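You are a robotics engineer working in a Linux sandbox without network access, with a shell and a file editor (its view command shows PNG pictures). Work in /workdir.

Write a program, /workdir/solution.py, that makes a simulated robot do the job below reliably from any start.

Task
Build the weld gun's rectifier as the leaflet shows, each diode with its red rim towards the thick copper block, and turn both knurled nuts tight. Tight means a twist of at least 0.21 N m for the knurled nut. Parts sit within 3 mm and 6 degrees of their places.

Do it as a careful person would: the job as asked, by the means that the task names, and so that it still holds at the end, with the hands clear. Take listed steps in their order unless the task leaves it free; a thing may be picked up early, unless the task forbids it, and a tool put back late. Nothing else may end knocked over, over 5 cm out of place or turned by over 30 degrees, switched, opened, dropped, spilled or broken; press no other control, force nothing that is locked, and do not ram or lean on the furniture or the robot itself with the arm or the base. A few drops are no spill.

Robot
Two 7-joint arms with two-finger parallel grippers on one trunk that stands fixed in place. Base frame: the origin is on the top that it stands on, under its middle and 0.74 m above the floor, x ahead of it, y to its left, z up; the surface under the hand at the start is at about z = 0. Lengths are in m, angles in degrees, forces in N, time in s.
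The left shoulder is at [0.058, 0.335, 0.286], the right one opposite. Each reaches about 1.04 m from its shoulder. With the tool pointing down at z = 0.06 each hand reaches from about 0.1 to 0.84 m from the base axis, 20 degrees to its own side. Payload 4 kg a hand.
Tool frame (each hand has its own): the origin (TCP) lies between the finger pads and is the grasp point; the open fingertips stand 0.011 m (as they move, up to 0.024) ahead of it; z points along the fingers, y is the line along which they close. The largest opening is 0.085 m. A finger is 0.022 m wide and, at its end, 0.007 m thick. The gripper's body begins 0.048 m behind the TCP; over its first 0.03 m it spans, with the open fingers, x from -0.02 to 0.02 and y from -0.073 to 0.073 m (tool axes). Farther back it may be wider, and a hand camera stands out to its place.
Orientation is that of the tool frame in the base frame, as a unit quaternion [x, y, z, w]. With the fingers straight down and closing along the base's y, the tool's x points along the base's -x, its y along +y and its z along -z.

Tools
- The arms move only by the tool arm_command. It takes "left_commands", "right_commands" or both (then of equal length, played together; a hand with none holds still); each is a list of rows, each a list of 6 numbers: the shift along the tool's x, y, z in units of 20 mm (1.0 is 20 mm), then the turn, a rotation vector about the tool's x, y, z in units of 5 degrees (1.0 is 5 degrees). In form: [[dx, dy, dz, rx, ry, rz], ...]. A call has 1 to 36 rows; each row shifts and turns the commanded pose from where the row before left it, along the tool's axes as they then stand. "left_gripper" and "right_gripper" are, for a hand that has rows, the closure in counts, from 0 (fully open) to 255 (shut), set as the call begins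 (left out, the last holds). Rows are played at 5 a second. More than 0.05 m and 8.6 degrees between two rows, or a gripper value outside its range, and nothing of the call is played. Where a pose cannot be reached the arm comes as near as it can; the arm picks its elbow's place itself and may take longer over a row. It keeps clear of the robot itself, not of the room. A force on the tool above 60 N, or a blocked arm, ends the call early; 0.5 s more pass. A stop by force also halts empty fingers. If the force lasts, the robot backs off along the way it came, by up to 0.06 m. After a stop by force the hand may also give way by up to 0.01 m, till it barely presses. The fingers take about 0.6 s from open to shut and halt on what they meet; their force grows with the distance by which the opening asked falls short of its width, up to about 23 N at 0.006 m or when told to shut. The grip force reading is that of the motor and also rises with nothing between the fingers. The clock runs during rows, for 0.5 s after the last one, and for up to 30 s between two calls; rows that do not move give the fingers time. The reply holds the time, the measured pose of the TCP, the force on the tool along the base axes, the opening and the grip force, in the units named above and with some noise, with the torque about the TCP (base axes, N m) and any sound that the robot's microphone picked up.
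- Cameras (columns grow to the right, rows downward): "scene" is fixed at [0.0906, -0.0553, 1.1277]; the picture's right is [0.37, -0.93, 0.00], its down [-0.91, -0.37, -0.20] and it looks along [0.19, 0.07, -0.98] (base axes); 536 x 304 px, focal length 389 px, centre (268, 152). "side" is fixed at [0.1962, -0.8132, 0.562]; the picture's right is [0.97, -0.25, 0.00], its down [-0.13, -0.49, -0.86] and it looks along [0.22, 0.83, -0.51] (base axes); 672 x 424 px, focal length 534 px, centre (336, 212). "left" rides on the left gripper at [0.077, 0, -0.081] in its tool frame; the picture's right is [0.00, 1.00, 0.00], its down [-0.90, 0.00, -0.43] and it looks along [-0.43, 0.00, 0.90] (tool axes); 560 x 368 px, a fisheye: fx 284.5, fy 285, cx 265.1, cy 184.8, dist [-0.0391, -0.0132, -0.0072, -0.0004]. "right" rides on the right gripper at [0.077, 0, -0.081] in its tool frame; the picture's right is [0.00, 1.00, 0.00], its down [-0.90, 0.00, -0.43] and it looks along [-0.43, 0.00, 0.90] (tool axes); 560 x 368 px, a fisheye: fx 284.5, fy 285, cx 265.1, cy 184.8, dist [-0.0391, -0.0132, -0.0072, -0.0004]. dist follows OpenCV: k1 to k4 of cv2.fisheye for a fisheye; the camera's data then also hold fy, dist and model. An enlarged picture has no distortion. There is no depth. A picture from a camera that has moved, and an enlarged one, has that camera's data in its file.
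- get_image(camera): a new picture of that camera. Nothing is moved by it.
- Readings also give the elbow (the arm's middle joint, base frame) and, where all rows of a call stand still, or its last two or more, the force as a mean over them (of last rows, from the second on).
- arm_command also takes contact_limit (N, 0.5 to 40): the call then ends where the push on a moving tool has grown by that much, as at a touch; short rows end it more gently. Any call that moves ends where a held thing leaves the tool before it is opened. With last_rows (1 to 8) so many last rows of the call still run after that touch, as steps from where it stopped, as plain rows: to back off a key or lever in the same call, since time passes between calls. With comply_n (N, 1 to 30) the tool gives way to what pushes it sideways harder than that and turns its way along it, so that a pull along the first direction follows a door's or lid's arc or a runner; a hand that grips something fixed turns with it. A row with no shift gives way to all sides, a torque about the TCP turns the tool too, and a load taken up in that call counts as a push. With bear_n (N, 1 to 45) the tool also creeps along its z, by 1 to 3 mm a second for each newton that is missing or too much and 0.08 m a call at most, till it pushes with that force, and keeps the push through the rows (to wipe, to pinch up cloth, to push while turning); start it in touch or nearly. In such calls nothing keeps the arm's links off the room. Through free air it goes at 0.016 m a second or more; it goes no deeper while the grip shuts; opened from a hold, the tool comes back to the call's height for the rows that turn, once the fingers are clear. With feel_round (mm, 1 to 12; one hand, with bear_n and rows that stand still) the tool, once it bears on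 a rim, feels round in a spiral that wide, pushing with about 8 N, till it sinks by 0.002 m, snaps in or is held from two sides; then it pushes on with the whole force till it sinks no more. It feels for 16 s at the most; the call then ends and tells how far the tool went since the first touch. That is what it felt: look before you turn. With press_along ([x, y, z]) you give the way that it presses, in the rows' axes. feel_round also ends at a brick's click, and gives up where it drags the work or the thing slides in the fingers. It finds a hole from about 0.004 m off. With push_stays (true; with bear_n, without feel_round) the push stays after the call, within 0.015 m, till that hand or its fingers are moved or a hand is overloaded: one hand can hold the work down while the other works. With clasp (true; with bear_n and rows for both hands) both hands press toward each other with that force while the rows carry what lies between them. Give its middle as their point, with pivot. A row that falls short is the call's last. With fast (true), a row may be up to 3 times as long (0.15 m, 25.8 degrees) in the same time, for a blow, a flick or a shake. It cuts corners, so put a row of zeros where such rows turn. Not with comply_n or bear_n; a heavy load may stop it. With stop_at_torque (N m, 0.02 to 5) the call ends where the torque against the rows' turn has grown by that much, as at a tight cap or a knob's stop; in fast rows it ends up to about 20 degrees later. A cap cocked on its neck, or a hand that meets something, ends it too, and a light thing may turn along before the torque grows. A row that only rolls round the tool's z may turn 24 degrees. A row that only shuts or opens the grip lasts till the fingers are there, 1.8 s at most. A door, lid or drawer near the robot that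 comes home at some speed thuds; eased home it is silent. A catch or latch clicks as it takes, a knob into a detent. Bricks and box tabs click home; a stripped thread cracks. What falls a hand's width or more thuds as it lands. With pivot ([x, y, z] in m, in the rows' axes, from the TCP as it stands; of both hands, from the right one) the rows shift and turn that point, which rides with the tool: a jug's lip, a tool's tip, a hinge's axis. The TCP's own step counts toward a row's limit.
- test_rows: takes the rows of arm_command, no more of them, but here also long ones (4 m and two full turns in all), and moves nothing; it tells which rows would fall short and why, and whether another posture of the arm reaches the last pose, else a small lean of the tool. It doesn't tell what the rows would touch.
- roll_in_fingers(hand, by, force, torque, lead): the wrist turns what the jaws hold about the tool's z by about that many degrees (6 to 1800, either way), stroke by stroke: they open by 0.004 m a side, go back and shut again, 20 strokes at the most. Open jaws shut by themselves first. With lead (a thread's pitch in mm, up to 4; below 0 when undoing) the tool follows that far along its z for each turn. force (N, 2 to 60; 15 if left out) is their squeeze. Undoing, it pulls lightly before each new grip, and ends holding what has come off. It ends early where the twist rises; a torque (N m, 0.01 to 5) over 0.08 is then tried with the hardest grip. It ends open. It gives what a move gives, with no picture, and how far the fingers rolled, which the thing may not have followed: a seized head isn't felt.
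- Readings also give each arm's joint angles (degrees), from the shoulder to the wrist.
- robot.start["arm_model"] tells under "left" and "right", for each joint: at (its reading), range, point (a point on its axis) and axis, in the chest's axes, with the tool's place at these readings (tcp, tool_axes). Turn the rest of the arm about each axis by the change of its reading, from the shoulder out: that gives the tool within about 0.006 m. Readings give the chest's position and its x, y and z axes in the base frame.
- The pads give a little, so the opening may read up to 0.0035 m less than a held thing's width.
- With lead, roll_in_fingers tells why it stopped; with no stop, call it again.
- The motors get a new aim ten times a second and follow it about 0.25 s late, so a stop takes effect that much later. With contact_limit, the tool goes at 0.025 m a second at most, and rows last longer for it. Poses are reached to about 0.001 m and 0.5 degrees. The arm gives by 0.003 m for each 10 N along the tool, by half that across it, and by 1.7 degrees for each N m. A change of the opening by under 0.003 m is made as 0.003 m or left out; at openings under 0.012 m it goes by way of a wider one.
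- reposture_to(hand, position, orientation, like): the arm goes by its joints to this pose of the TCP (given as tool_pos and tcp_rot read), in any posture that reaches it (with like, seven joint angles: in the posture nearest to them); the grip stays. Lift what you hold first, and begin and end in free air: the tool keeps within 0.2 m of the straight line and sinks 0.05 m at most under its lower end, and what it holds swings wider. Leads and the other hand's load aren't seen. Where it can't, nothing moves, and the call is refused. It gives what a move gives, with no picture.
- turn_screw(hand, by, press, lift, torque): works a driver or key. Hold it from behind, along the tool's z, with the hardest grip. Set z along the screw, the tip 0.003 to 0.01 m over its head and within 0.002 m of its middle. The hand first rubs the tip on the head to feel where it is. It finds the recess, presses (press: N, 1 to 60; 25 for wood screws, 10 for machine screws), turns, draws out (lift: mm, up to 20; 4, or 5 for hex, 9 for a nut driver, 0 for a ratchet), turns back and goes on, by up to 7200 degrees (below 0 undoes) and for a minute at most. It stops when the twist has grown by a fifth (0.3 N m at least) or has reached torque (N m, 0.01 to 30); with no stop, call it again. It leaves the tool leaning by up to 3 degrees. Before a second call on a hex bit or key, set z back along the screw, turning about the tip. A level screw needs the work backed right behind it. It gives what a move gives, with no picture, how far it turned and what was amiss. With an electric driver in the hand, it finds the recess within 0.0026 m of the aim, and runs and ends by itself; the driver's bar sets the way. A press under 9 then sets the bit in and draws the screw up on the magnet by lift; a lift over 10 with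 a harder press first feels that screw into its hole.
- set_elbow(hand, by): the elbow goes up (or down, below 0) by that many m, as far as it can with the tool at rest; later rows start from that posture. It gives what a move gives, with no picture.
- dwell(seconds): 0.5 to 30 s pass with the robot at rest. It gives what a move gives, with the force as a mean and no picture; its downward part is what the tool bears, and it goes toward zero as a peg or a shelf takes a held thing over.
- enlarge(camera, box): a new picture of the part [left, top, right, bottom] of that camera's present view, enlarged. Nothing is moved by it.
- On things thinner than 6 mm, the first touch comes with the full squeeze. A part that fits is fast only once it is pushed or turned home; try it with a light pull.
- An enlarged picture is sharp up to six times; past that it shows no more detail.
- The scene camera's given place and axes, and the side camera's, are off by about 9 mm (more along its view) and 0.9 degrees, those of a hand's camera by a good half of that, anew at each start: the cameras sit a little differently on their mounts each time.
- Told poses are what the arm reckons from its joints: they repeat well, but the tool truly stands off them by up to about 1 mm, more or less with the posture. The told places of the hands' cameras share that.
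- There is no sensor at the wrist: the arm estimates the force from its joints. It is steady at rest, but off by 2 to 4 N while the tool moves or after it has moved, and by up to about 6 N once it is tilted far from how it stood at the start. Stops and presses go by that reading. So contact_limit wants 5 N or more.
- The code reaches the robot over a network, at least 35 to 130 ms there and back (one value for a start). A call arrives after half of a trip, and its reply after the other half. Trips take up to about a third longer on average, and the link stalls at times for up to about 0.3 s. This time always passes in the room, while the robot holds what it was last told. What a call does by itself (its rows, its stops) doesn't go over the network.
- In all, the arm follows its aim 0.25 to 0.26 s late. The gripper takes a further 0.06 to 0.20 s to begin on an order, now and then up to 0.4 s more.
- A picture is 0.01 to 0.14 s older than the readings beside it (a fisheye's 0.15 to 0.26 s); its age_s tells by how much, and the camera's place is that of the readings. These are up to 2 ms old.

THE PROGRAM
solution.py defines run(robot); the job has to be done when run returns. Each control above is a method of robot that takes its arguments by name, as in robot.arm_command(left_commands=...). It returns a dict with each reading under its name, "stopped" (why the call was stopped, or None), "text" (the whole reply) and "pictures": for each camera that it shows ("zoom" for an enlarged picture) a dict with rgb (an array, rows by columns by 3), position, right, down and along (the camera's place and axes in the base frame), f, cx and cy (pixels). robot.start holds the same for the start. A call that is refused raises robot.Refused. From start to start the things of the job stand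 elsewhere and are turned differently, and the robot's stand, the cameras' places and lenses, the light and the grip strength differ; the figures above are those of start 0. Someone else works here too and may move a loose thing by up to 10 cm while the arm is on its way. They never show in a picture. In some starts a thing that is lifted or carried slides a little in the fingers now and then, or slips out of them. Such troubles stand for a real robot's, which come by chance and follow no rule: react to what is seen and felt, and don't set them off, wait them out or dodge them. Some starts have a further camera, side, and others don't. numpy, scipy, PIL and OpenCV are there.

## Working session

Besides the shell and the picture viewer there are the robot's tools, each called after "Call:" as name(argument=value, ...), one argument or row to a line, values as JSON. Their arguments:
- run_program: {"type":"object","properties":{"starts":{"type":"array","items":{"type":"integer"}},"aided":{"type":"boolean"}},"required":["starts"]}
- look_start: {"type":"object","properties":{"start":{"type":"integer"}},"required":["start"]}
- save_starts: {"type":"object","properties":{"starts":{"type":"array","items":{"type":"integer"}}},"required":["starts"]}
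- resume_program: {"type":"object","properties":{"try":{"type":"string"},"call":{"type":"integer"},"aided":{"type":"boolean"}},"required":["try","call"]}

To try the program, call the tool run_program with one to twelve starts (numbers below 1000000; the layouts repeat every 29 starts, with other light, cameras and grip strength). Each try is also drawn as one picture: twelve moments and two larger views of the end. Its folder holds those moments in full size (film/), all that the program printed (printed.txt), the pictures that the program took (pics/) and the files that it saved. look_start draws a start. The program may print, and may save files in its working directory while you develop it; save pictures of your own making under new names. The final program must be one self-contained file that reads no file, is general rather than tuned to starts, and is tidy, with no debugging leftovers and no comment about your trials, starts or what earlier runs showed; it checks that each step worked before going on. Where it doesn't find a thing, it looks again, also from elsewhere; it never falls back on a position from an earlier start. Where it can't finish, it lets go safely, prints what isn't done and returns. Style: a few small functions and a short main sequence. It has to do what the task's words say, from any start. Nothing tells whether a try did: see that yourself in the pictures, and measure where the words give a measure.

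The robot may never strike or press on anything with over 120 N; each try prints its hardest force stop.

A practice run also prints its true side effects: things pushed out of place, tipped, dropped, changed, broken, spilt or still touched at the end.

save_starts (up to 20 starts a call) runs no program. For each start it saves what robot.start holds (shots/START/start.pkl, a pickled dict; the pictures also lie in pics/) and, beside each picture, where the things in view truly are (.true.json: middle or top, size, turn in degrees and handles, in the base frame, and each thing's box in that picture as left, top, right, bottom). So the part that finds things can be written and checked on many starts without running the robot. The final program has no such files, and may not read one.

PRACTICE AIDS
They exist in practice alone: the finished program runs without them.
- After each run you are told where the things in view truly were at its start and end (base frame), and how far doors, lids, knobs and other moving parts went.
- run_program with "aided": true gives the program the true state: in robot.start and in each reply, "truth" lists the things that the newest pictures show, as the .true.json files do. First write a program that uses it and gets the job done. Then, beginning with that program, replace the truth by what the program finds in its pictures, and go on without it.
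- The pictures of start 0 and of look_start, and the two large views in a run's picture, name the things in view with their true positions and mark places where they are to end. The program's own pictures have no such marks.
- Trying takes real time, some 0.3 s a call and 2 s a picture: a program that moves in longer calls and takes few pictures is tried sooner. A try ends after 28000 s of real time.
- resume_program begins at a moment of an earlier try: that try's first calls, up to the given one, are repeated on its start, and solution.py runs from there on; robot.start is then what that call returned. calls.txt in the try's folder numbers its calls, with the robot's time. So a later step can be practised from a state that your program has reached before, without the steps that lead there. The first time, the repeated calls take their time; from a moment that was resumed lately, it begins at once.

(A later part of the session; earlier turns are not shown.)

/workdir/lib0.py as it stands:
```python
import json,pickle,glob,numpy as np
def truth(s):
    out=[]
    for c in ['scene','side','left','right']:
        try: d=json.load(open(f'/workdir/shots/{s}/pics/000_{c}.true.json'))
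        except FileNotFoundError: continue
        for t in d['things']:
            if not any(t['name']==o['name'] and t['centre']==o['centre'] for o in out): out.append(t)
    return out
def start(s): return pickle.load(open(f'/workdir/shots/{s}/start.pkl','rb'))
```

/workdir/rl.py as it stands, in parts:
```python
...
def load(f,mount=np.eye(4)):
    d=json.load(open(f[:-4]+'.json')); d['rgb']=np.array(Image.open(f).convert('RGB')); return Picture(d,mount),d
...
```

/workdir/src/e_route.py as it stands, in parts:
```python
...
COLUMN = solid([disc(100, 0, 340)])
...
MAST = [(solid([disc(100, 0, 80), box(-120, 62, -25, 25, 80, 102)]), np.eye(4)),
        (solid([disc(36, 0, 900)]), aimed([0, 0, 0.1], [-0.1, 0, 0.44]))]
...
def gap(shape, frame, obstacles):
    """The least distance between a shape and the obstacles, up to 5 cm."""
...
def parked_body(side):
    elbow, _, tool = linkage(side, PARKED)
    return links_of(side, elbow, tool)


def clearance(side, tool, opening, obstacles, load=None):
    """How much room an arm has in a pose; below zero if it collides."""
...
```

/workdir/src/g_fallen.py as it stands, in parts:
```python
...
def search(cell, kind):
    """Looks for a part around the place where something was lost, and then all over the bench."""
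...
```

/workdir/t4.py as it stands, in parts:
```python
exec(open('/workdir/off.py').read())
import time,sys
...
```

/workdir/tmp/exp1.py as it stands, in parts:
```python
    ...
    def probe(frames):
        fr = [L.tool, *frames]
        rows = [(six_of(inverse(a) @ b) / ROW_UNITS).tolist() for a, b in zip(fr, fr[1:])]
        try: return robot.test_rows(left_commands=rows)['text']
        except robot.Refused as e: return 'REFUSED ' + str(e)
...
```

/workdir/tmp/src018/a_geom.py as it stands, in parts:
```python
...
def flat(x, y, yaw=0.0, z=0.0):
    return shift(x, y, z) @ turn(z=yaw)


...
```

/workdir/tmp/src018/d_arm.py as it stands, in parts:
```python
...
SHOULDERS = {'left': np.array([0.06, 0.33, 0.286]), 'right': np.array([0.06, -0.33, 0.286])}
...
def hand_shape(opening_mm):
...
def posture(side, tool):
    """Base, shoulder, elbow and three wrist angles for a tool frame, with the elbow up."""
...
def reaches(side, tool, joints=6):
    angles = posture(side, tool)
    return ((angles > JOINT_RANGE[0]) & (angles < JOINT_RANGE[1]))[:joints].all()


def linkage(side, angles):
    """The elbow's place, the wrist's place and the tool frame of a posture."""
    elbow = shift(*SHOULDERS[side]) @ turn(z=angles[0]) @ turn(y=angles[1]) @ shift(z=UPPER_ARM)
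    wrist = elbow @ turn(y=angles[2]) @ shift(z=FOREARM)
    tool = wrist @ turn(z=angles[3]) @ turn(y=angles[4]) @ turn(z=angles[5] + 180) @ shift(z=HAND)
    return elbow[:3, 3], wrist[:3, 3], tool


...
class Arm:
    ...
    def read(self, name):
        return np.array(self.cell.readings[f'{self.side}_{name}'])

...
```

```bash
cd /workdir && cat > tmp/p1.py <<'EOF'
exec(open('/workdir/off.py').read())
import pickle,re
out=pickle.load(open('runs/022_start129/probe.pkl','rb'))
col=[(COLUMN, flat(*SHOULDERS['right'][:2]))]; body=parked_body('right')
for name,d,z,yaw,frames,text in out:
    m=re.search(r'row ([\d, ]+) \(',text)
    rows=[int(x) for x in m.group(1).split(',') if x.strip()] if m else []
    bad=36
    while bad in rows and bad>1: bad-=1
    k=bad-1  # first bad frame index
    if k>=35 or k<=0: print(name,d,z,yaw,'k',k,text[-120:] if k<=0 else ''); continue
    t=frames[k]; 
    ob=col+body if name=='col' else MAST
    hand=hand_shape(60)
    elbow, wrist, _ = linkage('left', posture('left', t))
    print(name,d,z,yaw,'r %.0f'%(250-6*k),'reach',reaches('left',t),'clear %.0f'%(1000*clearance('left',t,.06,ob)),'handgap %.0f'%(1000*gap(hand,t,ob)), re.sub(r'.*?\(row','',text)[:50])
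EOF
python3 tmp/p1.py
```

```text
col 0 0.02 -170 r 148 reach True clear -3 handgap -3  1: joint 4 at its end (1 is at the shoulder); sho
col 0 0.02 -125 r 124 reach True clear 6 handgap 6  1: joint 4 at its end (1 is at the shoulder); sho
col 0 0.02 -80 r 124 reach True clear 9 handgap 10  1: joint 4 at its end (1 is at the shoulder); sho
col 0 0.02 -35 r 100 reach True clear -12 handgap -2  1: joint 4, 6 at its end (1 is at the shoulder); 
col 0 0.02 10 r 106 reach True clear -6 handgap 1  1: joint 4 at its end (1 is at the shoulder); sho
col 0 0.1 -170 r 148 reach True clear -3 handgap -3  1: joint 4 at its end (1 is at the shoulder); sho
col 0 0.1 -125 r 124 reach True clear 0 handgap 6  1: joint 4 at its end (1 is at the shoulder); sho
col 0 0.1 -80 r 124 reach True clear 0 handgap 10  1: joint 4 at its end (1 is at the shoulder); sho
col 0 0.1 -35 r 124 reach True clear 0 handgap 15  1: joint 4, 6 at its end (1 is at the shoulder); 
col 0 0.1 10 r 124 reach True clear 0 handgap 18  1: joint 4 at its end (1 is at the shoulder); sho
col 0 0.18 -170 r 142 reach True clear -12 handgap -12  1: joint 4 at its end (1 is at the shoulder); sho
col 0 0.18 -125 r 130 reach True clear -4 handgap 2  1: joint 4 at its end (1 is at the shoulder); sho
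col 0 0.18 -80 r 130 reach True clear -4 handgap 14  1: joint 4 at its end (1 is at the shoulder); sho
col 0 0.18 -35 r 130 reach True clear -4 handgap 19  1: joint 4, 6 at its end (1 is at the shoulder); 
col 0 0.18 10 r 130 reach True clear -4 handgap 18  1: joint 4 at its end (1 is at the shoulder); sho
col 0 0.28 -170 k 0  at its end (1 is at the shoulder); short by 0.046 m and 20.0 degrees; no clear posture reaches the last pose from here)
col 0 0.28 -125 k 0  at its end (1 is at the shoulder); short by 0.046 m and 12.0 degrees; no clear posture reaches the last pose from here)
col 0 0.28 -80 r 130 reach False clear -18 handgap 1  1: joint 4 at its end (1 is at the shoulder); sho
col 0 0.28 -35 r 124 reach False clear -24 handgap 2  1: joint 4, 6 at its end (1 is at the shoulder); 
col 0 0.28 10 r 130 reach False clear -18 handgap 6  1: joint 4 at its end (1 is at the shoulder); sho
col 45 0.02 -170 r 130 reach True clear -9 handgap -9  22: the arm would meet the robot's body; short by
col 45 0.02 -125 r 148 reach True clear -3 handgap -3  19: the arm would meet the robot's body; short by
col 45 0.02 -80 r 118 reach True clear 1 handgap 1  24: the arm would meet the robot's body; short by
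col 45 0.02 -35 r 118 reach True clear 4 handgap 4  24: the arm would meet the robot's body; short by
col 45 0.02 10 r 100 reach True clear -9 handgap -2  27: the arm would meet the other arm; short by 0.
col 45 0.1 -170 r 136 reach True clear -3 handgap -3  21: the arm would meet the other arm; short by 0.
col 45 0.1 -125 r 142 reach True clear -9 handgap -9  20: the arm would meet the robot's body; short by
col 45 0.1 -80 r 112 reach True clear -4 handgap -4  25: the arm would meet the other arm; short by 0.
col 45 0.1 -35 r 118 reach True clear 2 handgap 4  24: the arm would meet the robot's body; short by
col 45 0.1 10 r 100 reach True clear -15 handgap -2  27: the arm would meet the robot's body; short by
col 45 0.18 -170 r 130 reach True clear -15 handgap -15  22: the arm would meet the other arm; short by 0.
col 45 0.18 -125 r 148 reach True clear -6 handgap -6  19: the arm would meet the other arm; short by 0.
col 45 0.18 -80 r 112 reach True clear -14 handgap -14  25: the arm would meet the other arm; short by 0.
col 45 0.18 -35 r 118 reach True clear -5 handgap 3  24: the arm would meet the other arm; short by 0.
col 45 0.18 10 r 112 reach True clear -10 handgap 6  25: the arm would meet the other arm; short by 0.
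col 45 0.28 -170 r 112 reach True clear -30 handgap -30  25: the arm would meet the other arm; short by 0.
col 45 0.28 -125 r 118 reach True clear -44 handgap -44  24: the arm would meet the other arm; short by 0.
col 45 0.28 -80 r 124 reach True clear -18 handgap -18  23: the arm would meet the other arm; short by 0.
col 45 0.28 -35 r 112 reach True clear -17 handgap -11  25: the arm would meet the other arm; short by 0.
col 45 0.28 10 r 94 reach True clear -33 handgap -15  28: the arm would meet the other arm; short by 0.
col 90 0.02 -170 r 112 reach True clear -2 handgap -2  2: the arm would meet the robot's body; short by 
col 90 0.02 -125 r 124 reach True clear -15 handgap -15  2: the arm would meet the robot's body; short by 
col 90 0.02 -80 r 142 reach True clear -9 handgap -9  20: the arm would meet the robot's body; short by
col 90 0.02 -35 r 112 reach True clear -4 handgap -4  25: the arm would meet the robot's body; short by
col 90 0.02 10 r 112 reach True clear -2 handgap -2  2: the arm would meet the robot's body; short by 
col 90 0.1 -170 r 118 reach True clear 4 handgap 4  24: the arm would meet the robot's body; short by
col 90 0.1 -125 r 136 reach True clear -5 handgap -5  21: the arm would meet the other arm; short by 0.
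col 90 0.1 -80 r 148 reach True clear -3 handgap -3  19: the arm would meet the other arm; short by 0.
col 90 0.1 -35 r 124 reach True clear 5 handgap 5  23: the arm would meet the other arm; short by 0.
col 90 0.1 10 r 118 reach True clear 4 handgap 4  24: the arm would meet the robot's body; short by
col 90 0.18 -170 r 124 reach True clear 7 handgap 7  23: the arm would meet the other arm; short by 0.
col 90 0.18 -125 r 136 reach True clear -4 handgap -4  21: the arm would meet the other arm; short by 0.
col 90 0.18 -80 r 160 reach True clear 6 handgap 6  17: the arm would meet the other arm; short by 0.
col 90 0.18 -35 r 118 reach True clear -6 handgap -6  24: the arm would meet the other arm; short by 0.
col 90 0.18 10 r 124 reach True clear 7 handgap 7  23: the arm would meet the other arm; short by 0.
col 90 0.28 -170 r 124 reach True clear 9 handgap 9  23: the arm would meet the other arm; short by 0.
col 90 0.28 -125 r 88 reach True clear -30 handgap -30  29: the arm would meet the other arm; short by 0.
col 90 0.28 -80 r 94 reach True clear -46 handgap -46  28: the arm would meet the other arm; short by 0.
col 90 0.28 -35 r 112 reach True clear -18 handgap -18  25: the arm would meet the other arm; short by 0.
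col 90 0.28 10 r 124 reach True clear 9 handgap 9  23: the arm would meet the other arm; short by 0.
mast 0 0.02 -170 r 106 reach True clear -8 handgap -8  26: the arm would meet the robot's body; short by
mast 0 0.02 -125 r 94 reach True clear -18 handgap -18  28: the arm would meet the robot's body; short by
mast 0 0.02 -80 r 106 reach True clear -17 handgap -17  26: the arm would meet the robot's body; short by
mast 0 0.02 -35 r 76 reach True clear -18 handgap -18  31: the arm would meet the robot's body; short by
mast 0 0.02 10 r 70 reach True clear -16 handgap -16  32: the arm would meet the robot's body; short by
mast 0 0.1 -170 r 82 reach True clear -13 handgap -13  30: the arm would meet the robot's body; short by
mast 0 0.1 -125 r 58 reach True clear -11 handgap -11  34: the arm would meet the robot's body; short by
mast 0 0.1 -80 r 70 reach True clear -10 handgap -10  32: the arm would meet the robot's body; short by
mast 0 0.1 -35 r 46 reach True clear -6 handgap -6  36: the arm would meet the robot's body; short by
mast 0 0.1 10 r 46 reach True clear -3 handgap -3  36: the arm would meet the robot's body; short by
mast 0 0.18 -170 r 64 reach True clear -8 handgap -8  33: the arm would meet the robot's body; short by
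mast 0 0.18 -125 k 35 
mast 0 0.18 -80 r 46 reach True clear -3 handgap -3  36: the arm would meet the robot's body; short by
mast 0 0.18 -35 k 35 
mast 0 0.18 10 k 35 
mast 0 0.28 -170 k 35 
mast 0 0.28 -125 k 35 
mast 0 0.28 -80 k 35 
mast 0 0.28 -35 k 35 
mast 0 0.28 10 k 35 
mast -45 0.02 -170 r 94 reach True clear -18 handgap -18  28: the arm would meet the robot's body; short by
mast -45 0.02 -125 r 106 reach True clear -7 handgap -7  26: the arm would meet the robot's body; short by
mast -45 0.02 -80 r 76 reach True clear -8 handgap -8  31: the arm would meet the robot's body; short by
mast -45 0.02 -35 r 76 reach True clear -10 handgap -10  31: the arm would meet the robot's body; short by
mast -45 0.02 10 r 94 reach True clear -18 handgap -18  28: the arm would meet the robot's body; short by
mast -45 0.1 -170 r 64 reach True clear -10 handgap -10  33: the arm would meet the robot's body; short by
mast -45 0.1 -125 r 70 reach True clear -4 handgap -4  32: the arm would meet the robot's body; short by
mast -45 0.1 -80 r 46 reach True clear -2 handgap -2  36: the arm would meet the robot's body; short by
mast -45 0.1 -35 r 52 reach True clear -6 handgap -6  35: the arm would meet the robot's body; short by
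mast -45 0.1 10 r 58 reach True clear -11 handgap -11  34: the arm would meet the robot's body; short by
mast -45 0.18 -170 r 46 reach True clear -5 handgap -5  36: the arm would meet the robot's body; short by
mast -45 0.18 -125 r 52 reach True clear -1 handgap -1  35: the arm would meet the robot's body; short by
mast -45 0.18 -80 k 35 
mast -45 0.18 -35 k 35 
mast -45 0.18 10 k 35 
mast -45 0.28 -170 k 35 
mast -45 0.28 -125 k 35 
mast -45 0.28 -80 k 35 
mast -45 0.28 -35 k 35 
mast -45 0.28 10 k 35 
mast -80 0.02 -170 k 0 : the arm would meet the other arm; short by 0.037 m and 14.0 degrees; no clear posture reaches the last pose from here)
mast -80 0.02 -125 k 0 : the arm would meet the other arm; short by 0.062 m and 14.0 degrees; no clear posture reaches the last pose from here)
mast -80 0.02 -80 k 0 1: the arm would meet the other arm; short by 0.054 m and 3.0 degrees; no clear posture reaches the last pose from here)
mast -80 0.02 -35 k 0  1: the arm would meet the other arm; short by 0.05 m and 4.0 degrees; no clear posture reaches the last pose from here)
mast -80 0.02 10 k 0 : the arm would meet the other arm; short by 0.053 m and 13.0 degrees; no clear posture reaches the last pose from here)
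mast -80 0.1 -170 k 0 : the arm would meet the other arm; short by 0.037 m and 14.0 degrees; no clear posture reaches the last pose from here)
mast -80 0.1 -125 k 0 : the arm would meet the other arm; short by 0.062 m and 14.0 degrees; no clear posture reaches the last pose from here)
mast -80 0.1 -80 k 0  posture reaches the last pose from here; it does with the tool turned by [-3.0, 15.0, 0.0] degrees about the base axes)
mast -80 0.1 -35 r 58 reach True clear -7 handgap -7  1: the arm would meet the other arm; short by 0.0
mast -80 0.1 10 k 0 : the arm would meet the other arm; short by 0.053 m and 13.0 degrees; no clear posture reaches the last pose from here)
mast -80 0.18 -170 r 64 reach True clear -4 handgap -4  1: the arm would meet the other arm; short by 0.0
mast -80 0.18 -125 k 0 : the arm would meet the other arm; short by 0.062 m and 14.0 degrees; no clear posture reaches the last pose from here)
mast -80 0.18 -80 k 0 1: the arm would meet the other arm; short by 0.054 m and 3.0 degrees; another posture of the arm reaches the last pose)
mast -80 0.18 -35 r 46 reach True clear -1 handgap -1  1: the arm would meet the other arm; short by 0.0
mast -80 0.18 10 r 64 reach True clear -4 handgap -4  1: the arm would meet the other arm; short by 0.0
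mast -80 0.28 -170 k 35 
mast -80 0.28 -125 r 46 reach True clear 3 handgap 3  1: the arm would meet the other arm; short by 0.0
mast -80 0.28 -80 k 35 
mast -80 0.28 -35 k 35 
mast -80 0.28 10 k 35 
```

```bash
cd /workdir && sed -n 200,232p runs/020_start125/log.txt | grep -v "force\|torque\|width\|rot:" | cut -c1-220; cp -r src tmp/src020; python3 t4.py > tmp/t4_before.txt 2>&1; cat tmp/t4_before.txt
```

```text
left_joint angles: [77.5, 40.5, -11.3, 77.3, -2.0, 65.4, -73.4]
left_elbow: [0.1251, 0.0651, 0.6059]
left hand out of reach, approached as far as the arm can: row 1 (row 1: the arm wo (68.8 -204.3 159.1 y-12.0 t9.5) (10.4 -186.0 240.0 y-150.6 t0.0) 
264 TEXT t: 264.2
left_tool_pos: [0.1038, -0.1892, 0.1645]
left_joint angles: [69.8, 39.4, -18.4, 79.7, 3.8, 64.9, -45.0]
left_elbow: [0.1571, 0.083, 0.612]
right_tool_pos: [0.6586, -0.3308, 0.7234]
righ (103.8 -189.2 164.5 y-41.5 t8.6) (29.8 -116.5 240.0 y119.4 t0.0) 
264 TROUBLE the tie plate is not where it was 
271  go l (658.4 330.0 724.1 y0.0 t62.0) elbow 0.00 [ 1  8  2 50 -1 60  1] 
280  go r (11.4 -187.8 240.0 y-148.2 t0.0) elbow 0.09 [ 71 -21 -24 133  -9  66 122] 
280   see r tie plate (54.9 -160.8 0.2 y93.1 t0.0) d [0.2 -0.1 0.2 | -0.0 -0.0 -0.0] score 0.79 #76
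280 PICK sleeve right (185.3 167.9 76.3 y180.0 t10.0) lean -10 0.010 
289  go r (171.5 167.9 155.0 y180.0 t10.0) elbow 0.06 [ 71  37 -20  88  26  59  79] 
289   see r sleeve (183.7 168.0 6.0 y180.0 t0.0) d [3.1 -0.1 0.0 | 0.0 0.0 0.0] score 0.87 #77
291   see r sleeve (183.7 168.2 6.0 y180.0 t0.0) d [-0.0 -0.2 0.0 | 0.0 0.0 0.0] score 0.83 #78
300  grip r sleeve 14.000 (182.7 167.9 76.2 y179.9 t10.1) [ 0.  -0.2  0.8] 
302   see r sleeve (183.8 168.3 54.9 y180.0 t0.9) d [-0.7 0.3 0.4 | -0.6 0.7 0.0] score 0.83 #79
306 TEXT t: 305.9
left_tool_pos: [0.6579, 0.3301, 0.7237]
Still running in the background as job /tmp/bash_jobs.1000/c825af5cd780 (pid 8825).
```

```bash
cd /workdir && cat tmp/t4_before.txt; grep -n "ROLL" runs/020_start124/log.txt | cut -c1-140 | sed -n 20,50p; awk '$1>=530 && $1<=545' runs/020_start124/calls.txt; ls runs/021*; sed -n '/^def run/,$p' runs/021*/solution.py | tail -45
```

```text
0 r r r r r r HIGH-aside *r-47!1/65(0.32,0.00) r l l r r r l 27s
1 r r r r r [slide block r30!3 g47 y0 d0.04 t0] r *r-47/65(0.44,0.04) r *r20/0(0.36,0.08) l l r r r l 32s
2 r r r r r l *l-47/65(0.48,-0.20) l l r r r r l 30s
3 r r r l r l *l-47/65(0.52,0.24) l r10 l r l r r 25s
4 r r r r!2 r r *r-47/65(0.48,-0.20) r *r20/0(0.40,0.08) l l l r r r 30s
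5 r r r r r r *l-47/65(0.32,-0.12) r l l r r l l 28s
6 r-10 r l *r/0(0.40,0.08) l l r *r-47/65(0.36,0.12) r *r10/0(0.40,0.08) r HIGH-place l r r r HIGH-place l 31s
7 r r r r r r *r-47/65(0.60,0.04) r l *r20/0(0.40,0.00) r l10 *r47/0(0.56,0.04) r r *r30/0(0.40,0.00) l 43s
8 r r10 l l l l HIGH-aside *l-47/65(0.20,-0.08) l [slide plate r!4 g30 y0 d0.04 t0] r r r r l *r-10/0(0.28,0.04) l 36s
9 [slide plate l g42 y90 d0.04 t0] l-10 l-10 l *l/0(0.40,0.00) l l *r-20/0(0.40,0.00) l *l-47/65(0.40,0.00) l *r/0(0.40,0.00) l l l r-10 HIGH-place l r HIGH-place 28s
10 r r r r r *l20/0(0.40,0.00) r *r-47/65(0.40,0.00) r r r l10 r *r10/0(0.40,0.00) r *l30/0(0.40,0.00) l 29s
11 l r r r r r!4 *r-47/65(0.56,-0.20) r r l l l l r 22s
12 r r r r r r HIGH-aside *r-47/65(0.32,-0.04) r r10 r r l l l 30s
13 [slide plate l g42 y90 d0.04 t0] l l l l l l *l-47/65(0.40,0.00) l l l l l *r/0(0.40,0.00) l *l10/0(0.40,0.00) l 34s
14 l l10 *r20/0(0.40,0.00) r l l r *r-47/65(0.40,0.00) r [slide plate l55 g-30 y15 d0.04 t24] *l47/0(0.40,0.00) r r r r r r 34s
15 l r r l l r *r-47/65(0.44,0.00) r r-10 r!4 r l l l 32s
16 r r r r r r HIGH-aside *r-47/65(0.32,0.00) r *l/0(0.44,0.12) r r r r r *l/0(0.40,0.00) r 34s
17 l l l r r l *l-47/65(0.40,-0.28) l [slide plate l!3 g30 y0 d0.04 t0] l l l l10 r l 32s
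18 r r r r r l *l-47/65(0.28,-0.16) l *r20/0(0.28,0.00) l l r l l l 27s
19 r r r l r r *r-47/65(0.32,0.28) r l l-10!4 r r-10 r r 26s
332:1128 ROLL 0.330 None 90.000 (352.5 74.0 129.6 y-136.6 t0.6) 41.500 [ 14  30 -38 111  26  48  70] 
333:1139 ROLL 0.330 None 90.000 (352.7 73.7 129.1 y-136.5 t0.5) 41.500 [ 14  30 -38 111  26  47  70] 
334:1150 ROLL 0.330 None 90.000 (353.8 74.8 130.2 y-136.6 t0.3) 41.500 [ 13  30 -39 111  25  48  71] 
335:1162 ROLL 0.330 None 90.000 (353.0 74.3 129.9 y-136.3 t0.8) 41.500 [ 14  30 -38 111  26  48  70] 
336:1173 ROLL 0.330 None 90.000 (353.1 74.6 129.8 y-136.9 t0.3) 41.500 [ 14  30 -39 111  26  47  71] 
337:1184 ROLL 0.330 None 90.000 (352.8 73.9 129.8 y-136.6 t0.4) 41.300 [ 13  30 -39 111  25  48  71] 
338:1196 ROLL 0.330 None 90.000 (352.5 73.5 129.7 y-136.4 t0.7) 42.500 [ 14  30 -38 111  26  48  70] 
339:1208 ROLL 0.330 None 90.000 (353.3 74.6 128.5 y-136.6 t0.5) 42.500 [ 14  30 -38 111  26  48  70] 
340:1219 ROLL 0.330 None 90.000 (352.8 74.9 130.5 y-136.3 t0.3) 42.500 [ 13  30 -39 111  25  48  70] 
341:1240 ROLL 0.280 None 90.000 (352.6 73.8 130.7 y-138.3 t0.5) 42.500 [ 14  30 -39 111  26  48  72] 
342:1252 ROLL 0.280 None 90.000 (352.7 73.9 130.5 y-136.5 t0.3) 42.500 [ 14  30 -39 111  25  48  70] 
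343:1268 ROLL 0.240 the twist at the wrist rose to the torque asked for 17.000 (352.7 73.7 130.0 y-67.2 t0.3) 42.500 [ 27  26 -20 112  13  4
370:1378 ROLL 0.330 None 90.000 (356.2 158.4 133.9 y-122.3 t0.3) 41.300 [  5  23 -33 119  19  43  73] 
371:1389 ROLL 0.330 None 90.000 (355.6 158.7 129.8 y-122.0 t0.1) 41.300 [  4  24 -33 120  19  42  72] 
372:1400 ROLL 0.330 None 90.000 (355.0 157.7 130.8 y-122.1 t0.2) 41.300 [  5  24 -33 120  19  42  72] 
373:1411 ROLL 0.330 None 90.000 (355.1 157.5 130.3 y-122.0 t0.3) 41.300 [  4  24 -34 120  19  42  72] 
374:1422 ROLL 0.330 None 90.000 (355.7 158.5 130.1 y-122.1 t0.4) 41.300 [  4  24 -34 120  20  42  71] 
375:1434 ROLL 0.330 None 90.000 (355.7 158.4 129.7 y-122.0 t0.3) 41.300 [  4  24 -34 120  20  42  71] 
376:1444 ROLL 0.330 None 90.000 (355.6 158.5 130.7 y-121.8 t0.3) 41.300 [  4  24 -34 120  20  42  71] 
377:1455 ROLL 0.330 None 90.000 (354.8 157.6 130.1 y-122.1 t0.2) 41.300 [  4  24 -34 120  20  42  71] 
378:1467 ROLL 0.330 None 90.000 (355.1 157.4 130.0 y-122.2 t0.3) 41.300 [  4  24 -34 120  20  42  71] 
379:1478 ROLL 0.330 None 90.000 (355.3 158.4 129.9 y-121.8 t0.1) 41.300 [  4  24 -34 120  20  42  71] 
380:1489 ROLL 0.330 None 90.000 (355.5 158.1 130.9 y-122.4 t0.3) 41.300 [  4  24 -35 120  20  42  71] 
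381:1500 ROLL 0.330 None 90.000 (355.9 158.7 130.2 y-121.8 t0.1) 41.300 [  3  24 -35 120  20  42  71] 
382:1511 ROLL 0.330 None 90.000 (355.8 158.1 129.9 y-121.8 t0.2) 41.300 [  4  24 -35 120  20  42  71] 
383:1522 ROLL 0.330 None 90.000 (355.8 158.5 131.7 y-122.2 t0.2) 41.500 [  3  24 -35 120  20  42  71] 
384:1533 ROLL 0.330 None 90.000 (355.8 158.9 129.8 y-122.2 t0.3) 41.500 [  3  24 -35 120  20  42  71] 
385:1545 ROLL 0.330 None 90.000 (355.3 157.9 130.9 y-122.1 t0.3) 41.500 [  3  24 -35 120  20  42  71] 
386:1556 ROLL 0.330 None 90.000 (355.5 158.5 130.4 y-122.0 t0.2) 41.500 [  4  24 -35 120  20  42  71] 
387:1567 ROLL 0.330 None 90.000 (355.6 159.0 129.9 y-122.1 t0.2) 41.500 [  3  24 -35 120  20  42  71] 
388:1578 ROLL 0.330 None 90.000 (355.4 157.8 131.0 y-121.8 t0.3) 41.500 [  4  24 -35 120  20  42  70] 
530 1120.1 s arm_command
531 1127.8 s roll_in_fingers
532 1131.5 s arm_command
533 1139.1 s roll_in_fingers
534 1142.5 s arm_command
535 1150.1 s roll_in_fingers
536 1153.7 s arm_command
537 1161.5 s roll_in_fingers
538 1165.0 s arm_command
539 1172.6 s roll_in_fingers
540 1176.2 s arm_command
541 1184.4 s roll_in_fingers
542 1188.0 s arm_command
543 1196.2 s roll_in_fingers
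544 1199.7 s arm_command
545 1207.9 s roll_in_fingers
calls.txt
film
film.png
printed.txt
solution.py
def run(robot):
    Z = [0] * 6
    def cmd(rows, tag=None, **k):
        r = robot.arm_command(left_commands=rows, **k)
        if tag: show(r, tag)
        return r
    def show(r, tag):
        q = r['left_tcp_rot']; yaw = -2 * np.degrees(np.arctan2(q[0], q[1]))
        print(tag, 't%.0f' % r['t'], 'yaw %.1f z %.1f' % (yaw, r['left_tool_pos'][2] * 1000), 'Tz %.3f' % r['left_ft_torque'][2], np.array(r['left_wrist_force']), 'w %.1f F %.1f' % (r['left_gripper_width'] * 1000, r['left_gripper_force']), r['stopped'] or '')
    def roll(deg): return [[0, 0, 0, 0, 0, np.sign(deg) * 4 / 5]] * int(abs(deg) // 4)
    def back(deg): return [[0, 0, 0, 0, 0, -8 / 5]] * int(deg // 8) + [Z]
    def ramp(tag, steps):
        cmd([Z] * 6, tag + ' shut', left_gripper=255)
        out = []
        for s in steps:
            r = cmd(roll(s) + [Z] * 4); out.append(r['left_ft_torque'][2])
        print('   ', np.array(out)); show(r, tag + ' end')
        cmd([Z] * 5, tag + ' open', left_gripper=130); cmd(back(sum(steps)))
    show(robot.start, 'start')
    out = [cmd(roll(8) + [Z] * 4)['left_ft_torque'][2] for _ in range(4)]; print('free', np.array(out)); cmd(back(32), 'back')
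    for i in range(4): ramp('high%d' % i, [4, 4, 8, 16, 16, 16, 24])
    cmd([[0, 0, .25, 0, 0, 0], Z, Z])
    for i in range(2): ramp('low%d' % i, [4, 4, 8, 16, 16, 16, 24])
    for tq in (0.33, 0.28, 0.24):
        r = robot.roll_in_fingers(hand='left', by=90, torque=tq, force=60, lead=1.25); show(r, 'roll60 %.2f' % tq); print(r.get('fingers rolled'))
        cmd(back(8 * round(r['fingers rolled'] / 8)))
```

```bash
cd /workdir && grep -n "ROLL" runs/020_start124/log.txt | head -22 | cut -c1-100 | awk 'NR%4==1'; grep roll runs/020_start124/calls.txt | head -30 | awk '{printf "%s:%s ",$1,$2}'; cat shots/0/pics/*left.true.json | head -c 900; cat > solution.py <<'EOF'
import numpy as np
def run(robot):
    Z = [0] * 6
    def cmd(rows, **k): return robot.arm_command(left_commands=rows, **k)
    def nut():
        r = robot.get_image(camera='left')
        ts = [t for t in r['truth'] if 'nut' in t['name']]
        return ts
    print(nut())
    def short():
        return [(np.round(np.multiply(t['centre'], 1000), 2).tolist(), round(t['yaw'], 1)) for t in nut() if t['centre'][2] > .05]
    def back(deg):
        n = int(deg // 8) + 1
        return [[0, 0, -1.25 * deg / 360 / 20 / n, 0, 0, -deg / n / 5]] * n + [Z]
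    t = robot.start['t']
    for i in range(16):
        force = 15 if i < 10 else 60
        r = robot.roll_in_fingers(hand='left', by=90, torque=0.33, force=force, lead=1.25)
        print(i, force, 'dt %.1f' % (r['t'] - t), r['fingers rolled'], r['stopped'], np.array(r['left_tool_pos']) * 1000, short())
        t = cmd(back(r['fingers rolled']))['t']
EOF
```

```text
313:917 ROLL 0.330 None 90.000 (352.3 74.4 133.7 y-136.5 t0.3) 41.300 [ 21  27 -27 111  17  46  79] 
317:961 ROLL 0.330 None 90.000 (352.1 73.8 130.5 y-136.4 t0.7) 41.300 [ 16  30 -36 111  24  47  72] 
321:1006 ROLL 0.330 None 90.000 (352.7 74.5 130.7 y-136.2 t0.5) 41.300 [ 15  30 -37 111  24  47  71]
325:1050 ROLL 0.330 None 90.000 (353.1 74.5 130.2 y-136.5 t0.4) 41.300 [ 14  30 -38 111  25  47  71]
329:1095 ROLL 0.330 None 90.000 (352.5 74.0 130.6 y-136.5 t0.3) 41.500 [ 14  30 -38 111  25  47  71]
333:1139 ROLL 0.330 None 90.000 (352.7 73.7 129.1 y-136.5 t0.5) 41.500 [ 14  30 -38 111  26  47  70]
493:916.8 495:927.8 497:939.3 499:950.3 501:961.4 503:972.4 505:983.5 507:994.5 509:1005.7 511:1016.8 513:1028.0 515:1039.3 517:1050.5 519:1061.3 521:1072.5 523:1083.6 525:1094.6 527:1105.7 529:1116.7 531:1127.8 533:1139.1 535:1150.1 537:1161.5 539:1172.6 541:1184.4 543:1196.2 545:1207.9 547:1219.4 549:1239.6 551:1251.8 {"time_s": 0.0, "things": [{"name": "tie plate", "centre": [0.232, 0.073, 0.056], "size": [0.116, 0.056, 0.111], "yaw": 62.0, "tilt": 0, "foot_top_z": [0.0, 0.111], "box": [29, -105, 208, 30]}, {"name": "insulating sleeve", "centre": [0.235, 0.219, 0.043], "size": [0.014, 0.014, 0.075], "yaw": -90.0, "tilt": 0, "foot_top_z": [0.006, 0.081], "box": [232, -90, 255, -59]}, {"name": "insulating sleeve", "centre": [0.235, 0.171, 0.043], "size": [0.014, 0.014, 0.075], "yaw": -90.0, "tilt": 0, "foot_top_z":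 [0.006, 0.081], "box": [180, -88, 223, -52]}, {"name": "insulating board", "centre": [0.43, 0.25, 0.016], "size": [0.112, 0.052, 0.004], "yaw": -90.0, "tilt": 0, "foot_top_z": [0.014, 0.018], "box": [222, 54, 323, 97]}, {"name": "thin copper plate", "centre": [0.352, 0.054, 0.006], "size": [0.108, 0.072, 0.012], "yaw": 99.0, "tilt": 0, "foot_top_z": [0.0, 0.012], "box": [83, -7, 173, 69]}, {
```

Call:
resume_program(
  try="020_start124",
  call=538,
  aided=true,
)

```text
start 124: the program ran to its end; ended at 1357 s after 49 calls; force stops 0; side effects: none; picture: runs/023_start124/film.png
truly, at the start (base frame, m): tie plate middle [0.354, 0.117, 0.056], turned 89.0 degrees; insulating sleeve middle [0.185, 0.319, 0.043], turned -90.0 degrees; insulating sleeve middle [0.185, 0.271, 0.043], turned -90.0 degrees; insulating board middle [0.38, 0.35, 0.016], turned -90.0 degrees; thin copper plate middle [0.317, 0.284, 0.006], turned -58.0 degrees; welding diode middle [0.113, 0.509, 0.007], turned 89.0 degrees; thick copper block middle [0.299, -0.264, 0.008], turned 101.0 degrees; welding diode middle [0.231, 0.103, 0.007], turned -22.0 degrees; thin copper plate middle [0.317, 0.473, 0.006], turned -100.0 degrees; thrust puck middle [0.127, 0.0, 0.007], turned -133.0 degrees; disc spring middle [0.38, 0.015, 0.017], turned -90.0 degrees; steel yoke middle [0.412, -0.106, 0.006], turned -7.0 degrees; knurled nut middle [0.137, 0.239, 0.009], turned -107.0 degrees; knurled nut middle [0.137, -0.122, 0.009], turned -29.0 degrees; leaflet middle [0.596, 0.157, 0.133], turned -97.0 degrees
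truly, at the end (base frame, m): tie plate middle [0.355, 0.116, 0.056], turned 88.0 degrees; insulating sleeve middle [0.356, 0.157, 0.05], turned -121.0 degrees; insulating sleeve middle [0.354, 0.073, 0.05], turned -105.0 degrees; insulating board middle [0.355, 0.116, 0.015], turned 88.0 degrees; thin copper plate middle [0.343, 0.117, 0.071], turned 88.0 degrees; welding diode middle [0.356, 0.114, 0.058], turned 73.0 degrees; thick copper block middle [0.368, 0.115, 0.047], turned 88.0 degrees; welding diode middle [0.354, 0.117, 0.032], turned -24.0 degrees; thin copper plate middle [0.343, 0.117, 0.023], turned 88.0 degrees; thrust puck middle [0.354, 0.116, 0.08], turned -75.0 degrees; disc spring middle [0.354, 0.116, 0.085], turned -107.0 degrees; steel yoke middle [0.355, 0.116, 0.094], turned 87.0 degrees; knurled nut middle [0.137, 0.239, 0.009], turned -107.0 degrees; knurled nut middle [0.353, 0.074, 0.108], turned -24.0 degrees; leaflet middle [0.596, 0.157, 0.133], turned -97.0 degrees
[{'name': 'knurled nut', 'centre': [0.137, 0.239, 0.009], 'size': [0.028, 0.028, 0.017], 'yaw': -107.0, 'tilt': 0, 'foot_top_z': [0.0, 0.017]}, {'name': 'knurled nut', 'centre': [0.353, 0.074, 0.109], 'size': [0.028, 0.028, 0.017], 'yaw': 89.0, 'tilt': 0, 'foot_top_z': [0.1, 0.117]}]
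0 15 dt 7.7 90.0 None [353.5  74.8 129.9] [([353.0, 74.0, 108.0], -1.0)]
1 15 dt 8.3 90.0 None [352.6  74.  130. ] [([353.0, 74.0, 108.0], -17.0)]
2 15 dt 8.5 90.0 None [352.9  74.1 130. ] [([353.0, 74.0, 108.0], -18.0)]
3 15 dt 8.6 90.0 None [353.   74.3 129.9] [([353.0, 74.0, 108.0], -19.0)]
4 15 dt 9.4 90.0 None [352.9  74.2 129.8] [([353.0, 74.0, 108.0], -20.0)]
5 15 dt 8.8 90.0 None [353.2  74.4 129.5] [([353.0, 74.0, 108.0], -20.0)]
6 15 dt 8.8 90.0 None [353.2  74.6 129.6] [([353.0, 74.0, 108.0], -20.0)]
7 15 dt 8.8 90.0 None [353.   74.  129.7] [([353.0, 74.0, 108.0], -21.0)]
8 15 dt 8.2 90.0 None [353.4  74.7 129.6] [([353.0, 74.0, 108.0], -21.0)]
9 15 dt 8.5 90.0 None [353.3  74.2 129.6] [([353.0, 74.0, 108.0], -22.0)]
10 60 dt 8.8 90.0 None [353.7  74.5 129.3] [([353.0, 74.0, 108.0], -22.0)]
11 60 dt 8.2 90.0 None [353.5  74.3 129.3] [([353.0, 74.0, 108.0], -22.0)]
12 60 dt 8.8 90.0 None [353.6  74.3 128.9] [([353.0, 74.0, 108.0], -23.0)]
13 60 dt 8.5 90.0 None [353.8  74.5 128.5] [([353.0, 74.0, 108.0], -23.0)]
14 60 dt 9.3 90.0 None [353.6  74.3 128.7] [([353.0, 74.0, 108.0], -24.0)]
15 60 dt 9.4 90.0 None [353.5  74.  128.7] [([353.0, 74.0, 108.0], -24.0)]
```

```bash
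cd /workdir && cat tmp/t4_before.txt | tail -11; cat > solution.py <<'EOF'
import numpy as np
def run(robot):
    Z = [0] * 6
    def cmd(rows, **k): return robot.arm_command(left_commands=rows, **k)
    def nut():
        return [t['yaw'] for t in robot.get_image(camera='left')['truth'] if 'nut' in t['name'] and t['centre'][2] > .05]
    def yaw(r):
        q = r['left_tcp_rot']; return -2 * np.degrees(np.arctan2(q[0], q[1]))
    def turnby(deg, step=8):
        n = int(abs(deg) // step) + 1
        return [[0, 0, 0, 0, 0, deg / n / 5]] * n
    r = robot.roll_in_fingers(hand='left', by=90, torque=0.33, lead=1.25)
    r = cmd(turnby(-90) + [Z]); y0 = yaw(r); print('nut', nut(), y0)
    def trial(tq, shut, deg=30):
        if shut: r = cmd([Z] * 6, left_gripper=255)
        else: r = cmd([Z] * 3)
        a = yaw(r); F = r['left_gripper_force']
        r = cmd(turnby(deg, 1.0 if deg <= 30 else 2)[:36], stop_at_torque=tq)
        got = (a - yaw(r) + 180) % 360 - 180; s = r['stopped']; Tz = r['left_ft_torque'][2]
        if shut: r = cmd([Z] * 5, left_gripper=130)
        cmd(turnby(-((y0 - yaw(r) + 180) % 360 - 180)) + [Z])
        return '%s%.0f' % ('S' if s else '-', got) + ('(F%.0f n%s T%.2f)' % (F, nut(), Tz) if shut else '(T%.2f)' % Tz)
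    for tq in (0.06, 0.1, 0.14, 0.18, 0.22, 0.25, 0.28, 0.31, 0.34):
        print(tq, 'free', [trial(tq, 0) for _ in range(3 if tq < .2 else 1)], 'shut', [trial(tq, 1) for _ in range(3)])
EOF
```

```text
19 r r r l r r *r-47/65(0.32,0.28) r l l-10!4 r r-10 r r 26s
20 r r l r r r HIGH-aside *l-47/65(0.32,-0.12) l *l-20!1/0(0.28,0.04) l l l l l l 29s
21 r r r r r r *r-47/65(0.40,0.00) r l-10 l HIGH-place r r r *l-10/0(0.40,0.00) r 28s
22 r r r r r r HIGH-aside *r-47/65(0.40,0.00) r r r l10 [slide yoke r45 g47 y-15 d0.04 t-25] HIGH-aside *r-47/0(0.40,0.00) r r *r30/0(0.40,0.00) r 27s
23 r r r l l l *l-47/65(0.40,0.04) l *r-20!4/0(0.32,-0.04) r r!4 r l r r 28s
24 r r r r l l HIGH-aside *l-47/65(0.40,0.08) l r r r l-10 l l 26s
25 l-10 l-10 l l l *r/0(0.32,0.20) l *l-47/65(0.44,0.12) l *r-10!2/0(0.32,0.20) l l l l l l 28s
26 r r l l l l *l-47/65(0.36,-0.12) l l!4 r r r!2 l l 24s
27 [slide plate r g42 y90 d0.07 t0] r r r r r r *r-47/65(0.60,0.00) r r r l10 *r55/0(0.52,0.00) r *l20/0(0.40,0.00) r *r30/0(0.40,0.00) r 37s
28 [slide plate r g42 y90 d0.04 t0] r r r r r *r30/0(0.32,-0.08) r *r-47/65(0.56,-0.04) r r r *l10/0(0.40,0.00) r [slide yoke l45!4 g0 y30 d0.04 t25] *l47/0(0.48,0.00) r r r 33s
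{'t': (np.float64(0.43), np.float64(2.09)), 'rows': (np.float64(24.21), np.int64(61)), 'high': (np.float64(12.75), np.int64(54)), 'over': (np.float64(1.46), np.int64(27))}
```

Call:
resume_program(
  try="020_start124",
  call=538,
  aided=true,
)

```text
start 124: the program ran to its end; ended at 1594 s after 189 calls; force stops 0; side effects: none; picture: runs/024_start124/film.png
truly, at the start (base frame, m): tie plate middle [0.354, 0.117, 0.056], turned 89.0 degrees; insulating sleeve middle [0.185, 0.319, 0.043], turned -90.0 degrees; insulating sleeve middle [0.185, 0.271, 0.043], turned -90.0 degrees; insulating board middle [0.38, 0.35, 0.016], turned -90.0 degrees; thin copper plate middle [0.317, 0.284, 0.006], turned -58.0 degrees; welding diode middle [0.113, 0.509, 0.007], turned 89.0 degrees; thick copper block middle [0.299, -0.264, 0.008], turned 101.0 degrees; welding diode middle [0.231, 0.103, 0.007], turned -22.0 degrees; thin copper plate middle [0.317, 0.473, 0.006], turned -100.0 degrees; thrust puck middle [0.127, 0.0, 0.007], turned -133.0 degrees; disc spring middle [0.38, 0.015, 0.017], turned -90.0 degrees; steel yoke middle [0.412, -0.106, 0.006], turned -7.0 degrees; knurled nut middle [0.137, 0.239, 0.009], turned -107.0 degrees; knurled nut middle [0.137, -0.122, 0.009], turned -29.0 degrees; leaflet middle [0.596, 0.157, 0.133], turned -97.0 degrees
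truly, at the end (base frame, m): tie plate middle [0.354, 0.115, 0.056], turned 87.0 degrees; insulating sleeve middle [0.356, 0.156, 0.05], turned -122.0 degrees; insulating sleeve middle [0.352, 0.073, 0.05], turned -105.0 degrees; insulating board middle [0.354, 0.115, 0.015], turned 87.0 degrees; thin copper plate middle [0.342, 0.116, 0.071], turned 87.0 degrees; welding diode middle [0.355, 0.114, 0.058], turned 72.0 degrees; thick copper block middle [0.367, 0.114, 0.047], turned 87.0 degrees; welding diode middle [0.353, 0.116, 0.032], turned -24.0 degrees; thin copper plate middle [0.342, 0.116, 0.023], turned 87.0 degrees; thrust puck middle [0.353, 0.115, 0.08], turned -76.0 degrees; disc spring middle [0.353, 0.115, 0.085], turned -108.0 degrees; steel yoke middle [0.354, 0.115, 0.094], turned 87.0 degrees; knurled nut middle [0.137, 0.239, 0.009], turned -107.0 degrees; knurled nut middle [0.352, 0.073, 0.108], turned -25.0 degrees; leaflet middle [0.596, 0.157, 0.133], turned -97.0 degrees
nut [-1.0] -226.66808255341957
0.06 free ['S13(T0.20)', 'S2(T0.16)', 'S2(T0.26)'] shut ['S0(F20 n[-1.0] T-0.03)', 'S0(F20 n[-2.0] T0.12)', 'S0(F20 n[-2.0] T0.08)']
0.1 free ['S9(T0.23)', 'S12(T0.14)', '-30(T0.08)'] shut ['S0(F19 n[-2.0] T0.07)', 'S1(F20 n[-3.0] T0.14)', 'S1(F19 n[-3.0] T0.07)']
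0.14 free ['-30(T0.12)', '-30(T0.09)', '-30(T0.11)'] shut ['S2(F19 n[-4.0] T0.21)', 'S3(F20 n[-5.0] T0.09)', 'S3(F20 n[-5.0] T0.05)']
0.18 free ['-30(T0.16)', '-30(T0.14)', '-30(T0.05)'] shut ['S6(F20 n[-7.0] T0.12)', 'S3(F20 n[-7.0] T0.03)', 'S10(F19 n[-11.0] T0.02)']
0.22 free ['-30(T0.09)'] shut ['S9(F21 n[-11.0] T0.14)', 'S11(F20 n[-12.0] T0.10)', 'S14(F20 n[-14.0] T0.03)']
0.25 free ['-30(T0.12)'] shut ['S17(F20 n[-16.0] T0.10)', 'S18(F20 n[-17.0] T0.13)', 'S17(F20 n[-18.0] T0.17)']
0.28 free ['-30(T0.17)'] shut ['-30(F20 n[-19.0] T0.22)', 'S19(F19 n[-20.0] T0.15)', 'S20(F20 n[-20.0] T0.21)']
0.31 free ['-30(T-0.03)'] shut ['-30(F20 n[-21.0] T0.31)', 'S21(F20 n[-21.0] T0.10)', '-30(F20 n[-23.0] T0.33)']
0.34 free ['-30(T0.06)'] shut ['S23(F20 n[-23.0] T0.21)', '-30(F20 n[-24.0] T0.41)', '-30(F20 n[-25.0] T0.31)']
```

```bash
cd /workdir && cat > solution.py <<'EOF'
import numpy as np
from scipy.spatial.transform import Rotation as Rot
def run(robot):
    Z = [0] * 6
    S = dict(r=robot.start)
    def cmd(rows, **k):
        S['r'] = robot.arm_command(left_commands=rows, **k); return S['r']
    def nut():
        T = robot.get_image(camera='left')['truth']
        return [t['yaw'] for t in T if 'nut' in t['name'] and t['centre'][2] > .05][0] - [t['yaw'] for t in T if 'yoke' in t['name']][0]
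    def pose():
        m = np.eye(4); m[:3, :3] = Rot.from_quat(S['r']['left_tcp_rot']).as_matrix(); m[:3, 3] = S['r']['left_tool_pos']; return m
    def goto(g):
        d = np.linalg.inv(pose()) @ g; v = Rot.from_matrix(d[:3, :3]).as_rotvec(degrees=True)
        n = int(np.linalg.norm(v) // 8) + 1; fr = [np.eye(4)]
        for i in range(1, n + 1):
            m = np.eye(4); m[:3, :3] = Rot.from_rotvec(v * i / n, degrees=True).as_matrix(); m[:3, 3] = d[:3, 3] * i / n; fr.append(m)
        rows = []
        for a, b in zip(fr, fr[1:]):
            e = np.linalg.inv(a) @ b; rows.append([*(e[:3, 3] / .02), *(Rot.from_matrix(e[:3, :3]).as_rotvec(degrees=True) / 5)])
        cmd([list(map(float, r)) for r in rows] + [Z, Z])
    def off(x=0, y=0, z=0, rx=0, ry=0, rz=0):
        m = np.eye(4); m[:3, :3] = Rot.from_rotvec([rx, ry, rz], degrees=True).as_matrix(); m[:3, 3] = np.array([x, y, z]) / 1000; return m
    home = pose()
    for i in range(3):
        S['r'] = robot.roll_in_fingers(hand='left', by=90, torque=0.33, lead=1.25); goto(home); print('roll', nut())
    def stroke(tag, step=4, deg=72, o=off(), n=3, **k):
        out = []
        for _ in range(n):
            goto(home @ o); r = cmd([Z] * 6, left_gripper=255); w = r['left_gripper_width']
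            r = cmd([[0, 0, 0, 0, 0, step / 5]] * int(deg // step), **k)
            out.append('T%.2f F%.0f w%.1f/%.1f f%s %s' % (r['left_ft_torque'][2], r['left_gripper_force'], w * 1000, r['left_gripper_width'] * 1000, np.round(r['left_wrist_force']).astype(int), r['stopped'] or ''))
            cmd([Z] * 5, left_gripper=130); goto(home); out.append('n%d' % nut())
        print(tag, *out)
    stroke('slow', 2)
    stroke('8', 8)
    stroke('24', 24)
    stroke('low4', 4, o=off(z=4))
    stroke('high4', 4, o=off(z=-4))
    stroke('low5.5 24', 24, o=off(z=5))
    stroke('yaw45', 4, o=off(z=4, rz=20))
    stroke('x+3', 4, o=off(x=3, z=3), deg=40)
    stroke('y+3', 4, o=off(y=3, z=3), deg=40)
    stroke('rx4', 4, o=off(rx=4, z=2), deg=40)
    stroke('fast', 25, o=off(z=3), deg=75, fast=True)
EOF
```

```text
(no output)
```

Call:
resume_program(
  try="020_start124",
  call=538,
  aided=true,
)

```text
start 124: the program ran to its end; ended at 1584 s after 207 calls; force stops 0; side effects: none; picture: runs/025_start124/film.png
truly, at the start (base frame, m): tie plate middle [0.354, 0.117, 0.056], turned 89.0 degrees; insulating sleeve middle [0.185, 0.319, 0.043], turned -90.0 degrees; insulating sleeve middle [0.185, 0.271, 0.043], turned -90.0 degrees; insulating board middle [0.38, 0.35, 0.016], turned -90.0 degrees; thin copper plate middle [0.317, 0.284, 0.006], turned -58.0 degrees; welding diode middle [0.113, 0.509, 0.007], turned 89.0 degrees; thick copper block middle [0.299, -0.264, 0.008], turned 101.0 degrees; welding diode middle [0.231, 0.103, 0.007], turned -22.0 degrees; thin copper plate middle [0.317, 0.473, 0.006], turned -100.0 degrees; thrust puck middle [0.127, 0.0, 0.007], turned -133.0 degrees; disc spring middle [0.38, 0.015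, 0.017], turned -90.0 degrees; steel yoke middle [0.412, -0.106, 0.006], turned -7.0 degrees; knurled nut middle [0.137, 0.239, 0.009], turned -107.0 degrees; knurled nut middle [0.137, -0.122, 0.009], turned -29.0 degrees; leaflet middle [0.596, 0.157, 0.133], turned -97.0 degrees
truly, at the end (base frame, m): tie plate middle [0.355, 0.116, 0.056], turned 86.0 degrees; insulating sleeve middle [0.358, 0.157, 0.05], turned -124.0 degrees; insulating sleeve middle [0.352, 0.073, 0.05], turned -107.0 degrees; insulating board middle [0.355, 0.116, 0.015], turned 86.0 degrees; thin copper plate middle [0.343, 0.117, 0.071], turned 85.0 degrees; welding diode middle [0.356, 0.114, 0.058], turned 71.0 degrees; thick copper block middle [0.367, 0.114, 0.047], turned 86.0 degrees; welding diode middle [0.354, 0.116, 0.032], turned -26.0 degrees; thin copper plate middle [0.342, 0.117, 0.023], turned 86.0 degrees; thrust puck middle [0.354, 0.116, 0.08], turned -77.0 degrees; disc spring middle [0.354, 0.115, 0.085], turned -110.0 degrees; steel yoke middle [0.355, 0.116, 0.094], turned 85.0 degrees; knurled nut middle [0.137, 0.239, 0.009], turned -107.0 degrees; knurled nut middle [0.351, 0.074, 0.108], turned -30.0 degrees; leaflet middle [0.596, 0.157, 0.133], turned -97.0 degrees
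roll -89.0
roll -105.0
roll -106.0
slow T0.10 F19 w28.0/27.5 f[ 2 -2  1]  n-106 T0.11 F20 w28.0/27.5 f[ 4 -2  2]  n-107 T0.26 F20 w28.0/27.5 f[ 3 -1  2]  n-108
8 T0.22 F20 w28.0/27.5 f[2 2 3]  n-108 T0.24 F20 w28.0/27.5 f[2 1 3]  n-108 T0.26 F20 w28.0/27.5 f[ 4 -2  2]  n-109
24 T0.07 F20 w28.0/27.5 f[0 0 4]  n-110 T0.08 F20 w27.5/28.0 f[-1  1  5]  n-110 T0.09 F20 w27.5/28.0 f[0 2 5]  n-110
low4 T0.22 F20 w27.5/27.5 f[5 1 2]  n-110 T0.27 F20 w27.5/27.5 f[ 4 -1  3]  n-110 T0.21 F20 w27.5/28.0 f[3 0 1]  n-111
high4 T0.26 F20 w27.5/28.0 f[5 0 0]  n-111 T0.19 F20 w27.5/28.0 f[ 7 -1  4]  n-111 T0.15 F20 w27.5/28.0 f[1 1 0]  n-112
low5.5 24 T0.18 F20 w27.5/28.0 f[3 0 3]  n-112 T0.22 F20 w27.5/28.0 f[ 4 -2  2]  n-112 T0.20 F19 w27.5/28.0 f[5 0 3]  n-112
yaw45 T0.42 F19 w27.2/27.5 f[ 6 -3  2]  n-112 T0.35 F20 w27.2/27.5 f[ 5 -1  3]  n-113 T0.35 F20 w27.5/27.5 f[3 0 3]  n-113
x+3 T0.29 F20 w27.5/28.0 f[-2 -1  3]  n-113 T0.33 F20 w27.5/28.0 f[-2 -2  2]  n-113 T0.28 F20 w27.5/28.0 f[-2 -1  3]  n-114
y+3 T0.24 F20 w27.2/28.0 f[6 3 2]  n-114 T0.30 F20 w27.2/28.0 f[5 1 1]  n-114 T0.24 F20 w27.2/28.0 f[1 0 2]  n-114
rx4 T0.35 F20 w27.5/28.0 f[-4 -2  1]  n-115 T0.34 F20 w27.5/28.0 f[-3 -2  2]  n-114 T0.20 F20 w27.5/28.0 f[-1 -1  3]  n-114
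fast T0.26 F20 w27.2/28.0 f[0 0 3]  n-114 T0.30 F20 w27.2/28.0 f[ 5 -2  1]  n-115 T0.35 F19 w27.2/28.0 f[3 1 2]  n-115
```

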